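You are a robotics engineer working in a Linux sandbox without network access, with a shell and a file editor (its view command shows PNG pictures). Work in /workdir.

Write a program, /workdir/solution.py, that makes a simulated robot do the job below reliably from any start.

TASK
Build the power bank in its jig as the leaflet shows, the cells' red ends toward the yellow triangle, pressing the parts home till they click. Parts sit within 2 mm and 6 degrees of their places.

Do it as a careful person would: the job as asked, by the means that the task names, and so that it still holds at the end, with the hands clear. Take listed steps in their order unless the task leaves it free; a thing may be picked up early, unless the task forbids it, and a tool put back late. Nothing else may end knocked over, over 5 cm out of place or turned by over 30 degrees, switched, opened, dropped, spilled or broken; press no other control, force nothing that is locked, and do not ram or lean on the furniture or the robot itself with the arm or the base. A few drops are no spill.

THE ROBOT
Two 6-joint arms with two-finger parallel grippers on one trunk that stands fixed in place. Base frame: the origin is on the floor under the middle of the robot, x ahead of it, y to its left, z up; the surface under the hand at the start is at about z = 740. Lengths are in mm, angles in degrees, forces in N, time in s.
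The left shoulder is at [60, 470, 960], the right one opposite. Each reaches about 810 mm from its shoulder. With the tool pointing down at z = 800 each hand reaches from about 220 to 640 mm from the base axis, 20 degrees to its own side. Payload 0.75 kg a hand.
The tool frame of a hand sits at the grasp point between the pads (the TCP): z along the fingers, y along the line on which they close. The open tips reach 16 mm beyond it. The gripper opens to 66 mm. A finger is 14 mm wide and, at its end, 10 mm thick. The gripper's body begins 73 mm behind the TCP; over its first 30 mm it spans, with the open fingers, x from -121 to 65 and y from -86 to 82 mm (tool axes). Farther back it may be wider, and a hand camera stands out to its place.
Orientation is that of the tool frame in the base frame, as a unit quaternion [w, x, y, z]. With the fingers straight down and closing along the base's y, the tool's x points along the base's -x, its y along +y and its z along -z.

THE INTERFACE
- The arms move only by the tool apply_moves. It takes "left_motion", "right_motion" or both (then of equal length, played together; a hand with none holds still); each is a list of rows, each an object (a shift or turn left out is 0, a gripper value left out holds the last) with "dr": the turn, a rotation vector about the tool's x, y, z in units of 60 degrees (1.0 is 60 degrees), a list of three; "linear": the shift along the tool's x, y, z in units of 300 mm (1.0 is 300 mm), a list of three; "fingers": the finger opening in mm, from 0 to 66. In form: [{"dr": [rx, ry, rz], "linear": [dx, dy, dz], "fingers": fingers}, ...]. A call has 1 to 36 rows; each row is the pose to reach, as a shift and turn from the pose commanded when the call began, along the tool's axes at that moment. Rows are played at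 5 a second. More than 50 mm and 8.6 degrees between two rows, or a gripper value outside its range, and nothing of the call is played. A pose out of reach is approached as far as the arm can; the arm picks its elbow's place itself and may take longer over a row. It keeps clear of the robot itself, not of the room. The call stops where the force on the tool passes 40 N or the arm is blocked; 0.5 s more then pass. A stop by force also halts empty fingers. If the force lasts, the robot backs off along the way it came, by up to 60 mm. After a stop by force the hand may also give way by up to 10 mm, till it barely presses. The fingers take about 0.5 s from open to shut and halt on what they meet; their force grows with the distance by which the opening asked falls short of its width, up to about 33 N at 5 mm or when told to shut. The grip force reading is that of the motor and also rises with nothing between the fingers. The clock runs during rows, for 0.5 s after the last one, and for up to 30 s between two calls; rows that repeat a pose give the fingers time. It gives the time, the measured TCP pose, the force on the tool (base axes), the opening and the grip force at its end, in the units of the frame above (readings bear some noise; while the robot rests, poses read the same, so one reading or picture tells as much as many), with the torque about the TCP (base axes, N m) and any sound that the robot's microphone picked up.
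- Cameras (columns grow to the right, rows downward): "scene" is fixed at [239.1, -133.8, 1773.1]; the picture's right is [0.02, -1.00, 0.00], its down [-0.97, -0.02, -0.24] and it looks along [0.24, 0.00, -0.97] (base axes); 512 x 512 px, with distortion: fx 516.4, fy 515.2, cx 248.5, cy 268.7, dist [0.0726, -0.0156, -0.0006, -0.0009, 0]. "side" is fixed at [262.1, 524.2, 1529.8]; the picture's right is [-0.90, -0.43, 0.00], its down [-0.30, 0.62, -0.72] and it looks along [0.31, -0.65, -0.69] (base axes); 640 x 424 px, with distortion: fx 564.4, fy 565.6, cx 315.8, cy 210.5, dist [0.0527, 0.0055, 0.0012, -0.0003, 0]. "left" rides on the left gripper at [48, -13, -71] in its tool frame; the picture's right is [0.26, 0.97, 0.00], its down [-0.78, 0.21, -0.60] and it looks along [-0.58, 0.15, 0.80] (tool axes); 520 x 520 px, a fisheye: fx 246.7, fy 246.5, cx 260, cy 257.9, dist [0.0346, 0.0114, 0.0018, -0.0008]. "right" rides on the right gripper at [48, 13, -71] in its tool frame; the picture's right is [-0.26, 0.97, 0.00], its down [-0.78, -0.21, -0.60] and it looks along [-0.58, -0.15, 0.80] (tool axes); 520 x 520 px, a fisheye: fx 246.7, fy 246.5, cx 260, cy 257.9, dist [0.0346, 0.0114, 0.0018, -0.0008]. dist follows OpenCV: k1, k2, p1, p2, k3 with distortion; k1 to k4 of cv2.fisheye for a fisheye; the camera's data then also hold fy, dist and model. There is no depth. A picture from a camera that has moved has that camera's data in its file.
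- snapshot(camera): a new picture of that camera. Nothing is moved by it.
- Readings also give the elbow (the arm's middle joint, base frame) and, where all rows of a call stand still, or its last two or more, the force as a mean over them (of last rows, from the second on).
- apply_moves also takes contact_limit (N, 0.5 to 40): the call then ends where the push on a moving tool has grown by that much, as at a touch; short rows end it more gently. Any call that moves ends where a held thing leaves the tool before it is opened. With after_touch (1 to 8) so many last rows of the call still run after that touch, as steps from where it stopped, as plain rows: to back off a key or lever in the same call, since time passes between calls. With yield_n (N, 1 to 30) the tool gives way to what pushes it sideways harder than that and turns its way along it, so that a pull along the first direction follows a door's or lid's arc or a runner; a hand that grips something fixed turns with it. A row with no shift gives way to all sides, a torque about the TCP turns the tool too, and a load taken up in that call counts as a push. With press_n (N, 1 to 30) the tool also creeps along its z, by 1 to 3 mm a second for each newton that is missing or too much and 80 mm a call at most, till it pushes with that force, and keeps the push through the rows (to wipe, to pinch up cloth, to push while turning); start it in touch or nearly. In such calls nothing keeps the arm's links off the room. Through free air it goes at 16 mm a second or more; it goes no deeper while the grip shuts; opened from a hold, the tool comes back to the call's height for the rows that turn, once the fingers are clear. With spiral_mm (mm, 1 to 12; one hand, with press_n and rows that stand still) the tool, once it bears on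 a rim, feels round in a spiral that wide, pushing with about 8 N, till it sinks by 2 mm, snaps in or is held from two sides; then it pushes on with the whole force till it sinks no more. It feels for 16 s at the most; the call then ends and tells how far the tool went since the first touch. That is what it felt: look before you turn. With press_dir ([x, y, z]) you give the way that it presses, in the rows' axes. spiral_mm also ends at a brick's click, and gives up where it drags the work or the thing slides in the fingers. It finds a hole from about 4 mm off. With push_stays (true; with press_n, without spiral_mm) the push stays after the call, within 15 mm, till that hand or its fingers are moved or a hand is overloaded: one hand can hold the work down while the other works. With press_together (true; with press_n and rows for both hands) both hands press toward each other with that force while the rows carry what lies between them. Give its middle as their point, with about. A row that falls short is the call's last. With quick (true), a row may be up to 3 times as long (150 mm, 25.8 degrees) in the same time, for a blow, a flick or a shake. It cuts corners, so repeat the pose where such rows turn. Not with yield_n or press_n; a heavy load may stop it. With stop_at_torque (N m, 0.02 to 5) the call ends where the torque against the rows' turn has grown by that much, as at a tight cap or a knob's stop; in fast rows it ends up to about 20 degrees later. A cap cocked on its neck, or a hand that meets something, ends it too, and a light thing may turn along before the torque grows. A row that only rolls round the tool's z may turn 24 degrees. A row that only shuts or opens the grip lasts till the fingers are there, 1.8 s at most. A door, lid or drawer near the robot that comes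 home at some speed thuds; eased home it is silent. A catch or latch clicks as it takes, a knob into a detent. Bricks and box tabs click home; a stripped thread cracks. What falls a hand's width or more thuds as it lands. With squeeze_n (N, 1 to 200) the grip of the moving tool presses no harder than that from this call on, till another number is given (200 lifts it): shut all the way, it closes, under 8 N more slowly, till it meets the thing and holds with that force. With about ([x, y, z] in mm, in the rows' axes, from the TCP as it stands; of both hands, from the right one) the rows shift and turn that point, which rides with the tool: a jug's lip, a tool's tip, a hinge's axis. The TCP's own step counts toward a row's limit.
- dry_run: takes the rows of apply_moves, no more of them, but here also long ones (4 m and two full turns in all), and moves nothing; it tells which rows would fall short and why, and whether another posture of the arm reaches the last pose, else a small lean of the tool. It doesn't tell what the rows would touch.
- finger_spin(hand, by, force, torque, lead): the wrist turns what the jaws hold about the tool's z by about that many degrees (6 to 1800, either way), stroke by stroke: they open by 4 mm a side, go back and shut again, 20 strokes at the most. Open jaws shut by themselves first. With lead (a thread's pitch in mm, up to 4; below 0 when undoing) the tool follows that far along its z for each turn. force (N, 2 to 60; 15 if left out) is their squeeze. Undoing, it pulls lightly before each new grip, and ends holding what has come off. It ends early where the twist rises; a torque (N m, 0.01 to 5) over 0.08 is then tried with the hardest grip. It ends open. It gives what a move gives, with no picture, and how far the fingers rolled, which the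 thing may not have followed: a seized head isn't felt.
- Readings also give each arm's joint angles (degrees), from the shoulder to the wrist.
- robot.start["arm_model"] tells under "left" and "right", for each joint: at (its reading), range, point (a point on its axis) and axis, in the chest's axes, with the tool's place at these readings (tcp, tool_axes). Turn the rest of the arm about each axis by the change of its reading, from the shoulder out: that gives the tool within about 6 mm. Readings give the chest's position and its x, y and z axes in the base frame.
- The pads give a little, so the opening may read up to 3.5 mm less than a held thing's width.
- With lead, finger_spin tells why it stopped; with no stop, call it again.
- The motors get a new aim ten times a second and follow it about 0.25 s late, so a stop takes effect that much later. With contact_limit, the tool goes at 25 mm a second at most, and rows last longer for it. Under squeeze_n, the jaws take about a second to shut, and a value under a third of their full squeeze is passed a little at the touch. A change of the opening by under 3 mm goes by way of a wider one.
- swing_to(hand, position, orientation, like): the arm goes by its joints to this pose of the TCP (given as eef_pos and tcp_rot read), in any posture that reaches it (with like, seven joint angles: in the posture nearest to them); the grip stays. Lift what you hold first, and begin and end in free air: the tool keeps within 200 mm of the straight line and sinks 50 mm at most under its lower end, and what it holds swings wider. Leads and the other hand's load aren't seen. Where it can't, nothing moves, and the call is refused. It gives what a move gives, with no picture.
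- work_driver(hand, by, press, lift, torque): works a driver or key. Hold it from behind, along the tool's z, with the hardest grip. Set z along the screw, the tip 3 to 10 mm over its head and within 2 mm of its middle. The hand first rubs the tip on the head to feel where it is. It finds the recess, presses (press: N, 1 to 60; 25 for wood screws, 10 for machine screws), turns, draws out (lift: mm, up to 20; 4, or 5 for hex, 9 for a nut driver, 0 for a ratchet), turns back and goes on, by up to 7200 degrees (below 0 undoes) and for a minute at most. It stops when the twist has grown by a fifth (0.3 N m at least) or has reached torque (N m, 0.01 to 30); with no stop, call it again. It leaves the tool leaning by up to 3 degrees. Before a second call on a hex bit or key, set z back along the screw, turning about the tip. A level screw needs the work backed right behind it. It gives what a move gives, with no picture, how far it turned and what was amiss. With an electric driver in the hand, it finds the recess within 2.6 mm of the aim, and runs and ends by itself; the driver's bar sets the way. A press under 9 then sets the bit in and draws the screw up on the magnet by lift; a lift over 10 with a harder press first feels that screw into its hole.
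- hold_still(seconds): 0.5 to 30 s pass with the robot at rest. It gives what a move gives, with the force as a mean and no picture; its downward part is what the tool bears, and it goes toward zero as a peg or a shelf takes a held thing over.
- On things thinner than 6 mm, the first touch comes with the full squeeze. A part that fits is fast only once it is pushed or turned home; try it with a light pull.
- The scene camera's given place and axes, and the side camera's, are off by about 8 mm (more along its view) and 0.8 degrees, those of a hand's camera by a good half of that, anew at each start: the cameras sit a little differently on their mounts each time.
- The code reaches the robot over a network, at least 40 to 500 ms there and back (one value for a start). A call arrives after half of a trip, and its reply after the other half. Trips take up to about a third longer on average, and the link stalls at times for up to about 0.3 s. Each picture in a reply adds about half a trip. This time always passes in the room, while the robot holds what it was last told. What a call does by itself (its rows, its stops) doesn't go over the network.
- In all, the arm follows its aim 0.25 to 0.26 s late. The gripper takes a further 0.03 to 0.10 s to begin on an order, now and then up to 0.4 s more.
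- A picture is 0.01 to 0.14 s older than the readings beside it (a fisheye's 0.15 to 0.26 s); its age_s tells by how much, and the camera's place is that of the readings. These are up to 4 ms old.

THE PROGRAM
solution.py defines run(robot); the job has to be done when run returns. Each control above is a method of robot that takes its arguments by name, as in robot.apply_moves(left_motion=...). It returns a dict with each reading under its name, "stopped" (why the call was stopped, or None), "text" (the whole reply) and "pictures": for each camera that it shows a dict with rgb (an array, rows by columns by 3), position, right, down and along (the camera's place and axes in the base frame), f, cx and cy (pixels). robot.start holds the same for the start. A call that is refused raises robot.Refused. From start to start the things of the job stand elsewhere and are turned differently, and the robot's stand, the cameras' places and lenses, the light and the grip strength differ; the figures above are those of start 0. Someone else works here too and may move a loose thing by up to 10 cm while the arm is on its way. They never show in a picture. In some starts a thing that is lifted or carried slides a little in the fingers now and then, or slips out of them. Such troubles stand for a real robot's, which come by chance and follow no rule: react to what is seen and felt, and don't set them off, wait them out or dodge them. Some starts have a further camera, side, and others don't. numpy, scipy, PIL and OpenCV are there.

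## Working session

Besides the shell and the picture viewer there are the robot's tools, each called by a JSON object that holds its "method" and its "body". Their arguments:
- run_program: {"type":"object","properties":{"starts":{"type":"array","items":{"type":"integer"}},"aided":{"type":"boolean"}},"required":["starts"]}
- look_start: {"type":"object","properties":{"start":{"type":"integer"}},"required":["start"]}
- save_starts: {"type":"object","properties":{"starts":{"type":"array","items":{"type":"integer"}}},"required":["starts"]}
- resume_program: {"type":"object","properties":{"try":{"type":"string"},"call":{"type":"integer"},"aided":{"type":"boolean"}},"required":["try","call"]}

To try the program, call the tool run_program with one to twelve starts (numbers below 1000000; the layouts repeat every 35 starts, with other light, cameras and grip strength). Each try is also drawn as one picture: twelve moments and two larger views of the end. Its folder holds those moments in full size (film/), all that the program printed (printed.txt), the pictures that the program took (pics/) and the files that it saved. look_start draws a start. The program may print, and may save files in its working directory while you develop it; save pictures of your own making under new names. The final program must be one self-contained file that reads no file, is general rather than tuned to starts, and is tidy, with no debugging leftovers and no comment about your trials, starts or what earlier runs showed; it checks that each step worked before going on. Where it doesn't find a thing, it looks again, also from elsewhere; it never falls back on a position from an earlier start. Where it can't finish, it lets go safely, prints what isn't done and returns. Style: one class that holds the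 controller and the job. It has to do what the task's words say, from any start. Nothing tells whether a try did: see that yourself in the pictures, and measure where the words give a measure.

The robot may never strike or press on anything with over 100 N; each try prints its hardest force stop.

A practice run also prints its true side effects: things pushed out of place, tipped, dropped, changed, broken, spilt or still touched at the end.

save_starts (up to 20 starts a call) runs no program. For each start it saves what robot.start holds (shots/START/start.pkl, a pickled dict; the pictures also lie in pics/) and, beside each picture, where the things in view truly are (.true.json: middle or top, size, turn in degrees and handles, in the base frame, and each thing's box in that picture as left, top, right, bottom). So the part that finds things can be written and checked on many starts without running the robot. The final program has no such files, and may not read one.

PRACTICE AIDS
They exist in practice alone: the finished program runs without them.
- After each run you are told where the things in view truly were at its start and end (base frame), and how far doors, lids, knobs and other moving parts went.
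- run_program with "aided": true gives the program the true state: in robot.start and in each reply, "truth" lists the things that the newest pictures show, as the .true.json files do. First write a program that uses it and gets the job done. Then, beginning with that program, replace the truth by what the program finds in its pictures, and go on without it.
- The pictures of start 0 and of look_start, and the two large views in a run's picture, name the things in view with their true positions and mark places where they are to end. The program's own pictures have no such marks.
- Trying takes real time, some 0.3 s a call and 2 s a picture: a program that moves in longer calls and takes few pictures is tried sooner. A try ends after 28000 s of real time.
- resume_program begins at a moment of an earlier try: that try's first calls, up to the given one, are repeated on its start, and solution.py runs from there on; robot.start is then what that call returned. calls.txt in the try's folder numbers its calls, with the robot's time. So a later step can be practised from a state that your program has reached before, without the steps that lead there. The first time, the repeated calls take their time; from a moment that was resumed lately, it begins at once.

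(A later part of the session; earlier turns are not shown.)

View /workdir/v/a.png

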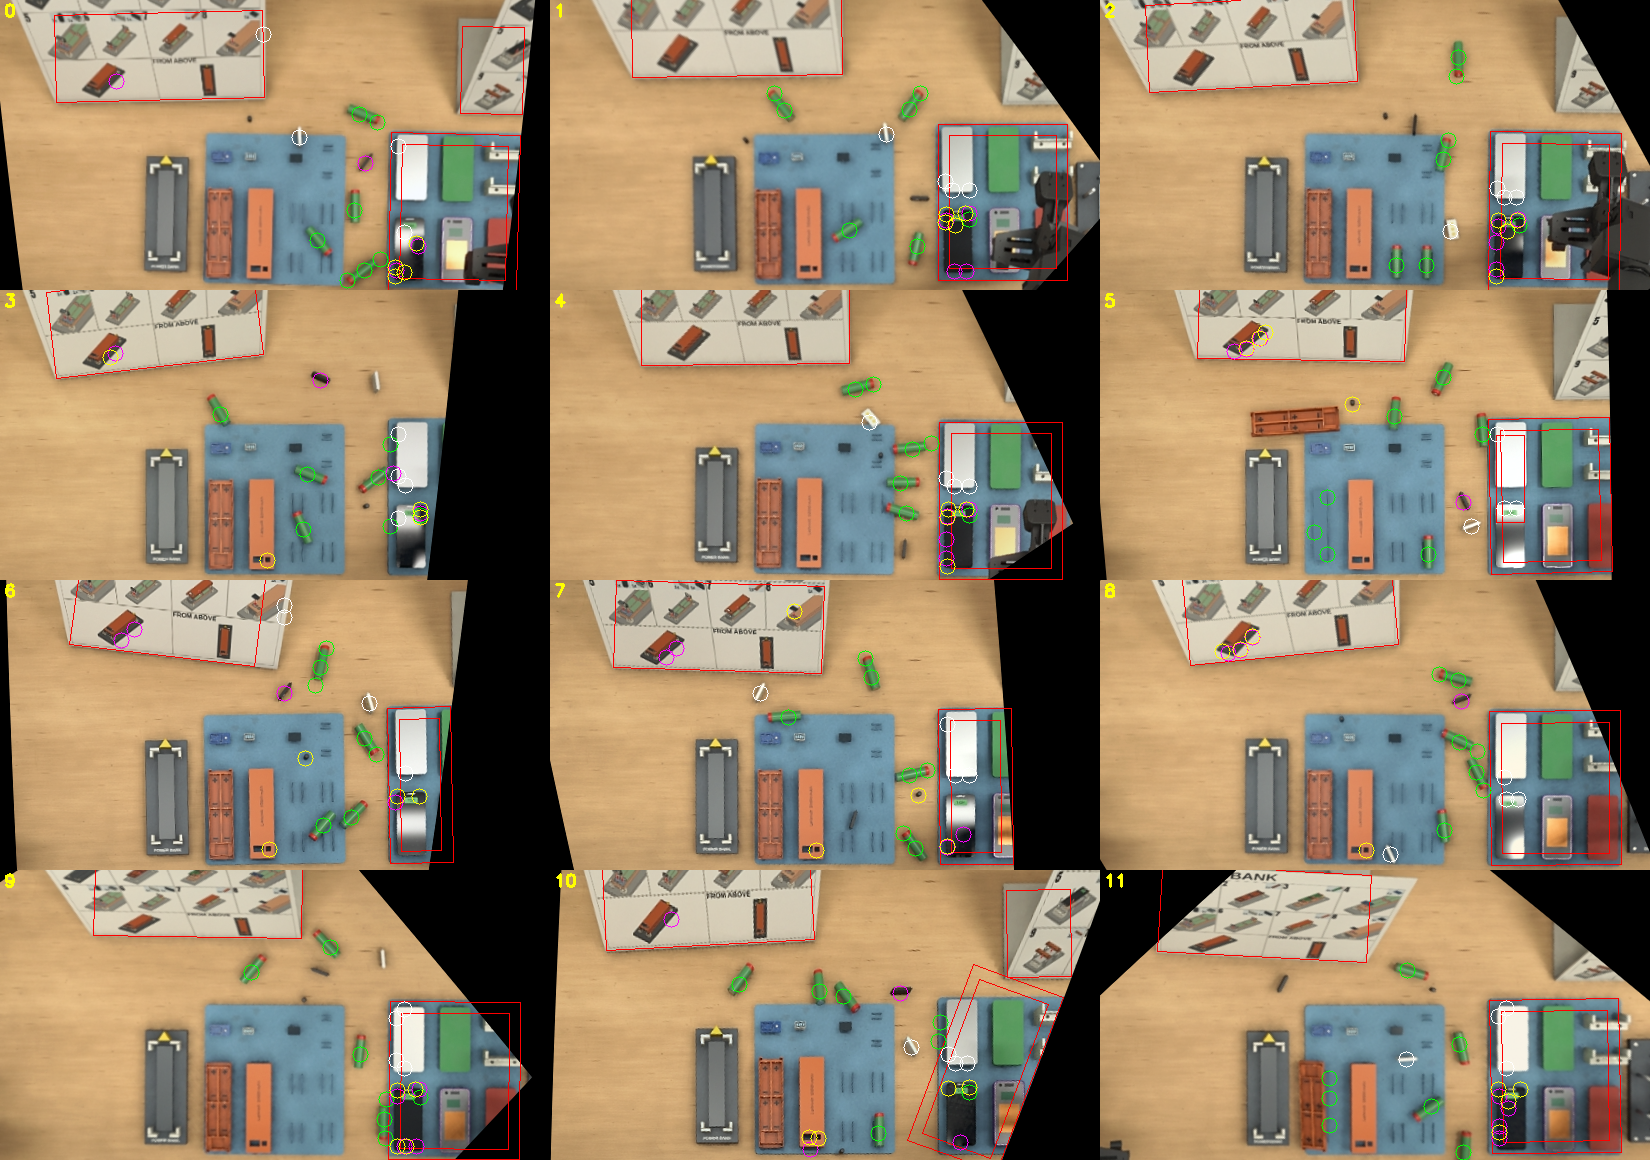

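```bash
cd /workdir && wc -l src/* lib/* && cat src/a_head.py src/b_solids.py src/c_models.py
```

```text
     78 src/a_head.py
     57 src/b_solids.py
     85 src/c_models.py
    245 src/d_vision.py
     75 src/e_arms.py
    107 src/f_grips.py
    143 src/g_search.py
    190 src/h_control.py
    161 src/i_sight.py
     92 src/j_plan.py
    112 src/k_job.py
      0 lib/__pycache__
     32 lib/base.py
     25 lib/ctl.py
     39 lib/dev.py
     28 lib/dv.py
     83 lib/exp.py
     23 lib/kin.py
     32 lib/ortho.py
     17 lib/plot.py
     49 lib/pm.py
   1673 totalwc: lib/__pycache__: Is a directory
```

```bash
cd /workdir && cat src/d_vision.py
```

```text
# --------------------------------------------------------------------- vision

OPPONENT = np.array([[0.3, 0.3, 0.3], [0.9, -0.9, 0.0], [0.5, 0.5, -1.0]], np.float32)


def camera_pose(picture):
    left, _, right = np.linalg.svd(np.array([picture[k] for k in ("right", "down", "along")], float).T)
    pose = shift(*picture["position"])
    pose[:3, :3] = left @ right
    return pose


def view_of(picture):
    """A picture with its lens and the pose of its camera."""
    rgb = np.ascontiguousarray(picture["rgb"][..., :3])
    return Record(rgb=rgb, tones=rgb.astype(np.float32) @ OPPONENT.T, pose=camera_pose(picture),
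                  fisheye=picture.get("model") == "fisheye",
                  dist=np.r_[picture.get("dist", []), np.zeros(5)][:5],
                  focal=np.array([picture["f"], picture.get("fy", picture["f"])], float),
                  centre=np.array([picture["cx"], picture["cy"]], float),
                  usable=np.ones(rgb.shape[:2], np.uint8), fingers=[])


def project(view, points):
    """The pixels of points in the base frame."""
    local = (points - view.pose[:3, 3]) @ view.pose[:3, :3]
    k = view.dist
    if view.fisheye:
        radius = np.hypot(local[..., 0], local[..., 1]) + 1e-9
        angle = np.arctan2(radius, local[..., 2])
        square = np.minimum(angle * angle, 2.5)
        bent = angle * (1 + square * (k[0] + square * (k[1] + square * (k[2] + square * k[3]))))
        flat = local[..., :2] * (bent / radius)[..., None]
    else:
        depth = np.maximum(local[..., 2], 1.0)
        x, y = local[..., 0] / depth, local[..., 1] / depth
        square = np.minimum(x * x + y * y, 1.5)
        scale = 1 + square * (k[0] + square * (k[1] + square * k[4]))
        flat = np.stack([x * scale + 2 * k[2] * x * y + k[3] * (square + 2 * x * x),
                         y * scale + k[2] * (square + 2 * y * y) + 2 * k[3] * x * y], -1)
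    return flat * view.focal + view.centre


def sample(image, pixels, mode=cv2.INTER_LINEAR):
    """An image's values at a two-dimensional array of pixels."""
    return cv2.remap(image, pixels.astype(np.float32), None, mode)


def in_sight(view, pixels):
    return sample(view.usable, pixels[None], cv2.INTER_NEAREST)[0] > 0


def body(model, pose):
    return Record(model=model, pose=pose)


def cast(bodies, origin, rays, favoured=0):
    """The depth, shaded colour and index of the body that each ray meets first.

    So many of the first bodies are seen even where they have sunk a little into the others.
    """
    depth = np.full(len(rays), np.inf)
    colour = np.zeros((len(rays), 3))
    owner = np.full(len(rays), -1)
    for index, thing in enumerate(bodies):
        model, rot = thing.model, thing.pose[:3, :3]
        start, along = (origin - thing.pose[:3, 3]) @ rot, rays @ rot + 1e-9
        first, second = (model.low - start) / along, (model.high - start) / along
        enter, leave = np.minimum(first, second).max(1), np.maximum(first, second).min(1)
        near = np.flatnonzero((enter <= leave + 1e-3) & (leave > 0) & (enter < depth))
        height = (model.planes[:, :3] @ start + model.planes[:, 3]).astype(np.float32)[:, None]
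        for begin in range(0, len(near), 2000):
            chosen = near[begin:begin + 2000]
            slope = model.planes[:, :3] @ along[chosen].T.astype(np.float32)
            slope[slope == 0] = 1e-9
            reach = -height / slope
            entries = np.where(slope < 0, reach, np.float32(-1))
            enter = np.maximum.reduceat(entries, model.starts)
            leave = np.minimum.reduceat(np.where(slope > 0, reach, np.float32(1e9)), model.starts)
            enter = np.where((enter < leave) & (enter > 0), enter, np.inf)
            solid, enter = enter.argmin(0), enter.min(0) + 1.5 * (index >= favoured > 0)
            hit = enter < depth[chosen]
            face = (entries[:, hit] * (model.owners[:, None] == solid[hit])).argmax(0)
            light = 0.62 + 0.38 * np.clip(model.planes[face, :3] @ rot[2], -0.3, 1)
            chosen = chosen[hit]
            depth[chosen], owner[chosen] = enter[hit], index
            colour[chosen] = model.colours[face] * light[:, None]
    return depth, colour, owner


def outline(view, group, others, spacing=3.0):
    """Points on the visible edges of a group of bodies, with the contrast expected there."""
    origin = view.pose[:3, 3]
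    points, tangents = [], []
    for thing in group:
        edges = thing.model.edges @ thing.pose[:3, :3].T
        first, last = edges[:, 0] + thing.pose[:3, 3], edges[:, 1] + thing.pose[:3, 3]
        facing = np.einsum("ijk,ik->ij", edges[:, 2:], origin - first) > 0
        crease = np.einsum("ij,ij->i", edges[:, 2], edges[:, 3]) < 0.85
        drawn = (facing[:, 0] != facing[:, 1]) | (crease & facing[:, 0])
        first, last = first[drawn], last[drawn]
        length = np.linalg.norm(project(view, last) - project(view, first), axis=1)
        count = np.where(length > 0.8, np.clip(np.round(length / spacing), 1, 70), 0).astype(int)
        edge = np.repeat(np.arange(len(count)), count)
        part = (np.arange(len(edge)) - np.repeat(np.cumsum(count) - count, count) + 0.5) / count[edge]
        points.append(first[edge] + part[:, None] * (last - first)[edge])
        tangents.append(unit(last - first)[edge])
    points, tangents = np.vstack(points), np.vstack(tangents)
    if len(points):
        seen = in_sight(view, project(view, points))
        points, tangents = points[seen], tangents[seen]
    bodies = group + others + view.fingers
    distance = np.linalg.norm(points - origin, axis=1)
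    rays = (points - origin) / distance[:, None]
    aside = unit(np.cross(rays, tangents)) / view.focal[0]
    seen = cast(bodies, origin, rays, len(group))[0] > distance - 0.15
    points, tangents, rays, aside = points[seen], tangents[seen], rays[seen], aside[seen]
    _, colour, owner = cast(bodies, origin, np.vstack([rays + 0.8 * aside, rays - 0.8 * aside]), len(group))
    colour, owner = colour.reshape(2, -1, 3), owner.reshape(2, -1)
    contrast = (colour[0] - colour[1]) @ OPPONENT.T
    strength = np.linalg.norm(contrast, axis=1)
    keep = (strength > 7) & (owner >= 0).all(0) & (owner < len(group)).any(0)
    return Record(points=points[keep], tangents=tangents[keep], contrast=unit(contrast[keep]),
                  weight=np.minimum(strength[keep] / 45, 1.0), view=view)


def edge_normals(edges, motion):
    """The pixels of moved edge points and the directions across their edges."""
    view = edges.view
    points, tangents = apply(motion, edges.points), edges.tangents @ motion[:3, :3].T
    pixels = project(view, points)
    along = unit(project(view, points + 0.1 * tangents) - pixels)
    return pixels, along, np.stack([-along[:, 1], along[:, 0]], 1)


def edge_response(change, contrast):
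    """How well changes of tone agree with the expected contrast, from 0 to 1."""
    agreed = np.maximum((change * contrast).sum(-1), 0)
    return agreed * agreed / ((np.linalg.norm(change, axis=-1) + 1e-3) * (agreed + 14))


def probe(edges, motion, reach):
    """For each edge point, the three best edges in the picture within reach pixels."""
    pixels, along, across = edge_normals(edges, motion)
    steps = np.arange(-2 * reach - 3, 2 * reach + 4) / 2
    line = pixels[:, None] + steps[:, None] * across[:, None]
    profile = sum(sample(edges.view.tones, line + side * along[:, None]) for side in (-1, 0, 1)) / 3
    change = (profile[:, 4:] + profile[:, 3:-1] - profile[:, 1:-3] - profile[:, :-4]) / 1.5
    slope = (change * edges.contrast[:, None]).sum(-1)
    before, middle, after = slope[:, :-2], slope[:, 1:-1], slope[:, 2:]
    quality = edge_response(change, edges.contrast[:, None])[:, 1:-1]
    quality = quality * ((middle >= before) & (middle > after) & (middle > 3))
    place = steps[3:-3] + 0.25 * (after - before) / np.maximum(2 * middle - before - after, 1e-6)
    best = np.argsort(-quality, axis=1)[:, :3]
    return Record(pixels=pixels, across=across, place=np.take_along_axis(place, best, 1),
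                  quality=np.take_along_axis(quality, best, 1))


def best_slide(edges, reach):
    """The shift in the base frame, across the line of sight, that best lays edges on the picture."""
    view = edges.view
    pick = np.unique(np.linspace(0, len(edges.points) - 1, 220).astype(int))
    points, weight = edges.points[pick], edges.weight[pick]
    pixels, _, across = (values[pick] for values in edge_normals(edges, np.eye(4)))
    middle = np.average(points, 0, np.linalg.norm(points - view.pose[:3, 3], axis=1) ** -2)
    sight = middle - view.pose[:3, 3]
    size = np.linalg.norm(sight) / view.focal[0]
    first = unit(np.cross(sight, view.pose[:3, 1]))
    axes = np.array([first, unit(np.cross(sight, first))]) * size
    flow = np.stack([project(view, points + axis) - pixels for axis in axes], 1)
    stride = max(1.0, reach / size / 18)
    steps = np.arange(-reach / size, reach / size + 1e-6, stride)
    grid = np.array([step for step in product(steps, steps) if np.hypot(*step) <= reach / size] or [(0, 0)])
    moved = pixels[:, None] + grid @ flow
    aside = (0.7 + 0.6 * stride) * across[:, None]
    change = sample(view.tones, moved + aside) - sample(view.tones, moved - aside)
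    score = weight @ edge_response(change, edges.contrast[pick, None])
    score *= 1 - 0.1 * (grid ** 2).sum(1) * (size / reach) ** 2
    return grid[score.argmax()] @ axes


def edge_slopes(edges, motion, across, handle):
    """How far each point moves across its edge for the six motions of the handle frame."""
    points = apply(motion, edges.points)
    pixels = project(edges.view, points)
    gradient = np.stack([((project(edges.view, points + 0.05 * axis) - pixels) * across).sum(1) / 0.05
                         for axis in handle[:3, :3].T], 1)
    return np.hstack([gradient, np.cross(apply(inverse(handle), points), gradient)])


def matches(found, offset, width):
    """The distance to the likeliest edge of each point, and the trust it deserves."""
    errors = found.place - offset[:, None]
    trust = found.quality / (1 + (errors / width) ** 2) ** 2
    best = trust.argmax(1)[:, None]
    return np.take_along_axis(errors, best, 1)[:, 0], np.take_along_axis(trust, best, 1)[:, 0]


def fit(views, group, others, handle, sigma, search=0.0, reaches=(6, 3, 2), start=None, rigid=False):
    """Moves a group of bodies onto its edges in the views.

    The motion is sought in the frame handle, where sigma tells how far it may be expected
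    to go. search is how far to look for the group first; with rigid, the others go along.
    The result holds the motion, the share of the edges that was found, and what the
    pictures alone tell about the motion.
    """
    def motion_of(values):
        return handle @ twist(values) @ inverse(handle)

    def traced(values):
        moved = [body(thing.model, motion_of(values) @ thing.pose) for thing in group + others]
        sets = [outline(view, moved[:len(group)], moved[len(group):] if rigid else others) for view in views]
        return [edges for edges in sets if len(edges.points) >= 8], inverse(motion_of(values))

    step = np.zeros(6) if start is None else np.array(start, float)
    result = Record(motion=np.eye(4), step=step, score=0.0, count=0, handle=handle,
                    information=np.zeros((6, 6)), pull=np.zeros(6))
    sets, back = traced(step)
    if sets and search:
        step[:3] += best_slide(sets[-1], search) @ handle[:3, :3]
        sets, back = traced(step)
    for stage, reach in enumerate(reaches):
        if stage == len(reaches) - 1 and stage:
            sets, back = traced(step)
        if not sets:
            return result
        found = [probe(edges, motion_of(step) @ back, reach) for edges in sets]
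        for width in (0.7 * reach, 0.5 * reach, 0.4 * reach, 0.35 * reach):
            information, pull, agreed, total = np.zeros((6, 6)), np.zeros(6), 0.0, 0.0
            motion = motion_of(step) @ back
            for edges, hits in zip(sets, found):
                offset = ((project(edges.view, apply(motion, edges.points)) - hits.pixels) * hits.across).sum(1)
                errors, trust = matches(hits, offset, width)
                slopes = edge_slopes(edges, motion, hits.across, shift(*(handle[:3, :3] @ step[:3])) @ handle)
                weight = trust * edges.weight / (0.3 + 0.5 * width ** 2)
                information += slopes.T @ (slopes * weight[:, None])
                pull += slopes.T @ (weight * errors)
                agreed += edges.weight @ np.minimum(matches(hits, offset, 1.5)[1] / 0.6, 1)
                total += edges.weight.sum()
            step = step + np.linalg.solve(information + np.diag(sigma ** -2.0), pull - step / sigma ** 2)
    result.motion, result.step, result.score, result.count = motion_of(step), step, agreed / total, total
    result.information, result.pull = information, step / sigma ** 2
    return result
```

```bash
cd /workdir && cat src/a_head.py src/b_solids.py src/c_models.py
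```

```text
"""Builds the power bank in its jig.

Every part is described by a few convex solids. Their edges are fitted to the
pictures of the hand cameras, which gives the place of a part, its seat in the
fingers and the place of the jig. The same fits calibrate the arms. The joints'
friction is compensated in joint space.

Lengths are in mm; poses are 4 x 4 matrices; angles are in radians unless a
function says otherwise.
"""
from itertools import product
from types import SimpleNamespace as Record

import cv2
import numpy as np
from scipy.spatial import ConvexHull

cv2.setNumThreads(1)

DEG = np.pi / 180
UP = np.array([0.0, 0.0, 1.0])
TABLE = 740.0


# ---------------------------------------------------------------- rigid poses

def shift(x=0.0, y=0.0, z=0.0):
    pose = np.eye(4)
    pose[:3, 3] = x, y, z
    return pose


def twist(step):
    """The pose that turns by the rotation vector step[3:] and shifts by step[:3]."""
    pose = shift(*step[:3])
    pose[:3, :3] = cv2.Rodrigues(np.array(step[3:], float))[0]
    return pose


def turn(x=0.0, y=0.0, z=0.0):
    """The pose that turns by a rotation vector given in degrees."""
    return twist([0, 0, 0, x * DEG, y * DEG, z * DEG])


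def untwist(pose):
    rot = pose[:3, :3]
    axis = np.array([rot[2, 1] - rot[1, 2], rot[0, 2] - rot[2, 0], rot[1, 0] - rot[0, 1]]) / 2
    sine, cosine = np.linalg.norm(axis), (np.trace(rot) - 1) / 2
    if cosine < -0.99:
        return np.r_[pose[:3, 3], cv2.Rodrigues(rot)[0].ravel()]
    return np.r_[pose[:3, 3], axis * np.arctan2(sine, cosine) / max(sine, 1e-12)]


def inverse(pose):
    result = np.eye(4)
    result[:3, :3] = pose[:3, :3].T
    result[:3, 3] = -pose[:3, :3].T @ pose[:3, 3]
    return result


def apply(pose, points):
    return np.asarray(points, float) @ pose[:3, :3].T + pose[:3, 3]


def unit(vectors):
    return vectors / np.maximum(np.linalg.norm(vectors, axis=-1, keepdims=True), 1e-12)


def heading(pose):
    """The direction of a pose's x axis on the table, in degrees."""
    return np.arctan2(pose[1, 0], pose[0, 0]) / DEG


def spread(*sigmas):
    """Standard deviations of three shifts in mm and three turns in degrees."""
    return np.array(sigmas, float) * [1, 1, 1, DEG, DEG, DEG]


# --------------------------------------------------------------------- solids

def box(x0, x1, y0, y1, z0, z1):
    return np.array(list(product((x0, x1), (y0, y1), (z0, z1))), float)


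def slab(length, width, z0, z1, radius=0.0):
    """A centred block whose upright edges may be rounded."""
    if not radius:
        return box(-length / 2, length / 2, -width / 2, width / 2, z0, z1)
    return np.array([(sx * (length / 2 - radius + radius * np.cos(a)),
                      sy * (width / 2 - radius + radius * np.sin(a)), z)
                     for sx, sy, z in product((1, -1), (1, -1), (z0, z1))
                     for a in np.linspace(0, np.pi / 2, 5)])


def rod(*rings, axis=2, at=(0, 0, 0)):
    """A solid of revolution from rings, each a radius and a place along the axis."""
    angles = np.arange(20) * np.pi / 10
    points = np.array([(1.008 * r * np.cos(a), 1.008 * r * np.sin(a), z)
                       for r, z in rings for a in angles])
    return np.roll(points, axis + 1, axis=1) + at


def mirrored(points, *axes):
    copies = [np.array(points, float)]
    for axis in axes:
        copies += [copy * np.where(np.arange(3) == axis, -1, 1) for copy in copies]
    return copies


def shape(*groups):
    """Faces and edges of convex solids; a group is a colour followed by corner lists."""
    planes, colours, owners, edges, solids = [], [], [], [], []
    for colour, *members in groups:
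        for corners in members:
            hull = ConvexHull(corners)
            faces = []
            for plane in hull.equations:
                if not any(np.abs(plane - face).max() < 1e-5 for face in faces):
                    faces.append(plane)
            faces = np.array(faces)
            lies_on = np.abs(corners @ faces[:, :3].T + faces[:, 3]) < 1e-5
            shared = lies_on.T.astype(int) @ lies_on
            for i, j in zip(*np.nonzero(np.triu(shared >= 2, 1))):
                ends = corners[lies_on[:, i] & lies_on[:, j]]
                edges.append([ends[0], ends[-1], faces[i, :3], faces[j, :3]])
            planes += list(faces)
            colours += [colour] * len(faces)
            owners += [len(solids)] * len(faces)
            solids.append(corners)
    corners = np.vstack(solids)
    return Record(planes=np.array(planes, np.float32), colours=np.array(colours, float),
                  owners=np.array(owners), starts=np.searchsorted(owners, range(len(solids))),
                  edges=np.array(edges), solids=solids, low=corners.min(0), high=corners.max(0))


# --------------------------------------------------------------------- models
# A part's origin is its middle; built in, its x axis points to the jig's triangle.

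WOOD, BLUE, ORANGE, RUST = (205, 165, 115), (85, 125, 155), (190, 100, 55), (150, 75, 45)
SLATE, GREY, WHITE, BLACK = (72, 78, 88), (92, 93, 95), (215, 210, 198), (42, 41, 42)
YELLOW, GREEN, RED, NAVY = (205, 170, 35), (70, 135, 70), (200, 40, 35), (40, 65, 130)
SILVER, SKY, PAPER = (175, 175, 178), (140, 170, 190), (195, 190, 178)


def part_shape(height, *groups):
    """A shape whose solids are given from its underside up."""
    return shape(*[(colour, *[solid - (0, 0, height / 2) for solid in solids]) for colour, *solids in groups])


def jig_shape():
    end = np.vstack([box(88.4, 94.4, 12.4, 30.4, 12.5, 23.7), box(90.25, 94.4, 12.4, 30.4, 26.5, 26.5)[::2]])
    side = np.vstack([box(76.4, 88.4, 24.4, 30.4, 12.5, 23.7), box(76.4, 88.4, 26.25, 30.4, 26.5, 26.5)[::2]])
    triangle = np.array([(x, y, z) for x, y in ((96, 12), (96, -12), (112.9, 0)) for z in (12.5, 25.4)])
    return shape((SLATE, slab(226.6, 82.8, 0, 12.5)), (GREY, slab(167.6, 31.6, 12.5, 19.4)),
                 (WHITE, *mirrored(end, 0, 1), *mirrored(side, 0, 1)), (YELLOW, triangle))


def cradles_shape():
    rails = [slab(39, 1.4, 5, 9) + (x, y + side, 0) for x, y, side in product((-8, -106), (-48, -107.5), (-10, 10))]
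    rails += [slab(1.4, 20.5, 5, 9) + (x + side, -107, 0) for x, side in product((120.5, 67), (-4.8, 4.8))]
    stands = [slab(length, width, 5, 13) + (x, y, 0) for x, y, length, width in (
        (-52, 108, 150, 30), (-52, 28, 150, 30), (100, 108, 12, 24), (100, 50, 7, 12), (100, -40, 9, 14))]
    return shape((SLATE, *rails, *stands))


def lower_shell_shape():
    ribs = [box(x0, x1, -20.6, 20.6, 2, 11.7)
            for x0, x1 in ((-81.55, -80.4), (-57.95, -56.1), (9.95, 12.36), (78.5, 81.46))]
    signs = [sign + (x, 0, 0) for x in (0, 68.5)
             for mark in (box(-48, -45, 6, 16, 2, 2.05), box(-1, 2, 6, 16, 2, 2.05), box(-4.5, 5.5, 9.5, 12.5, 2, 2.05))
             for sign in mirrored(mark, 1)]
    return part_shape(
        13.4, (RUST, slab(175.8, 45.2, 0, 2), *mirrored(box(-80.4, -57.95, 13, 20.6, 2, 7.7), 1)),
        (ORANGE, *mirrored(box(-87.9, 87.9, 22.6, 23.9, 0, 11.2), 1), *mirrored(box(-80, 80, 20.6, 21.8, 2, 13.4), 1),
         *mirrored(box(86.4, 87.9, 17.5, 22.6, 2, 11.2), 0, 1), *ribs, box(-56.1, 78.5, -1.45, 1.45, 2, 11.1)),
        (BLACK, *signs))


def upper_shell_shape():
    roof = [box(*extent, 8.8, 10.8) for extent in (
        (-87.9, -75.5, -23.9, 23.9), (-62.8, 87.9, -23.9, 23.9), (-75.5, -62.8, 17.2, 23.9),
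        (-75.5, -62.8, -7, -3.5), (-75.5, -62.8, -23.9, -17), (-75.5, -74.3, -17, -7), (-64.1, -62.8, -17, -7))]
    return part_shape(10.8, (ORANGE, *roof, *mirrored(box(-87.9, 87.9, 22.4, 23.9, 0, 8.8), 1),
                             *mirrored(box(86.4, 87.9, 17.4, 22.4, 0, 8.8), 0, 1)))


def panel_shape(colour, *marks):
    return part_shape(18.6, (colour, slab(6, 33.9, 0, 18.6), slab(1.6, 38.7, 0, 18.6)), *marks)


def finger_shapes(side):
    """The wedge of a finger and the bulk behind it, with the tip on the closing plane."""
    wedge = np.vstack([box(-5, 5, 0, 1.5, 16, 16)[::2], box(-22.7, 14.85, 4.9, 23.6, -34, -34)[::2]])
    bulk = [box(-26, 17, 4.9, 27.5, -75, -34), rod((9.5, 5), (9.5, 27.5), axis=1, at=(15.5, 0, -49))]
    return [shape((BLACK, *[solid * (1, side, 1) + (4, 0, 0) for solid in solids])) for solids in ([wedge], bulk)]


FINGERS = {side: finger_shapes(side) for side in (1, -1)}
DESK = shape((WOOD, box(100, 1300, -1500, 1500, TABLE - 40, TABLE)))
BACKDROP = shape(((150, 145, 135), box(-3000, 3000, -3000, 3000, 100, 200)))
JIG = jig_shape()
TRAY = shape((BLUE, slab(299.2, 279.2, 0, 5, 8)))
CRADLES = cradles_shape()
LOWER_SHELL = lower_shell_shape()
UPPER_SHELL = upper_shell_shape()
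CELL = shape((GREEN, rod((9, -32.3), (9, 25), axis=0)), (RED, rod((9, 25), (9, 32.3), axis=0)),
             (GREY, *mirrored(rod((8.2, 32.3), (8.2, 32.35), axis=0), 0)))
CHARGE_BOARD = part_shape(
    5, (NAVY, slab(22, 40, 0, 1.6)), (SILVER, rod((2.2, 1.6), (2.2, 5), at=(0, -12, 0))),
    (BLACK, *mirrored(box(6.1, 7.15, -4.3, 18, 1.6, 1.9), 0), box(-7.15, 7.15, -4.3, -3.2, 1.6, 1.9),
     box(-7.15, 7.15, 16.9, 18, 1.6, 1.9)))
BUTTON = part_shape(15, (BLACK, rod((4.5, 0), (4.5, 14.2), (3.8, 15))))
INDICATOR = part_shape(9.6, (WHITE, slab(12, 20, 0, 9)), (BLACK, slab(10.2, 18.1, 9, 9.05)),
                       (SKY, *[box(-3.6, 3.6, y - 1.5, y + 1.5, 9.05, 9.1) for y in (-6.3, -2.1, 2.1, 6.3)]))
TORCH_PANEL = panel_shape(WHITE, (YELLOW, *[box(3, 3.1, y - 3, y + 3, 6.3, 12.3) for y in (-10, 0, 10)]))
PORT_PANEL = panel_shape(BLACK, (SILVER, box(-3.1, -3, 0, 14.2, 5.6, 12.6), box(-3.1, -3, -13.4, -3.6, 6.9, 11.3)),
                         (NAVY, box(-3.15, -3.1, 1.2, 13, 6.8, 11.4)), (BLACK, box(-3.15, -3.1, -12.2, -4.8, 8.1, 10.1)))
WINDOW = part_shape(3, (BLACK, slab(17, 25, 1.8, 3, 2), slab(12, 20, 0, 1.8)))
```

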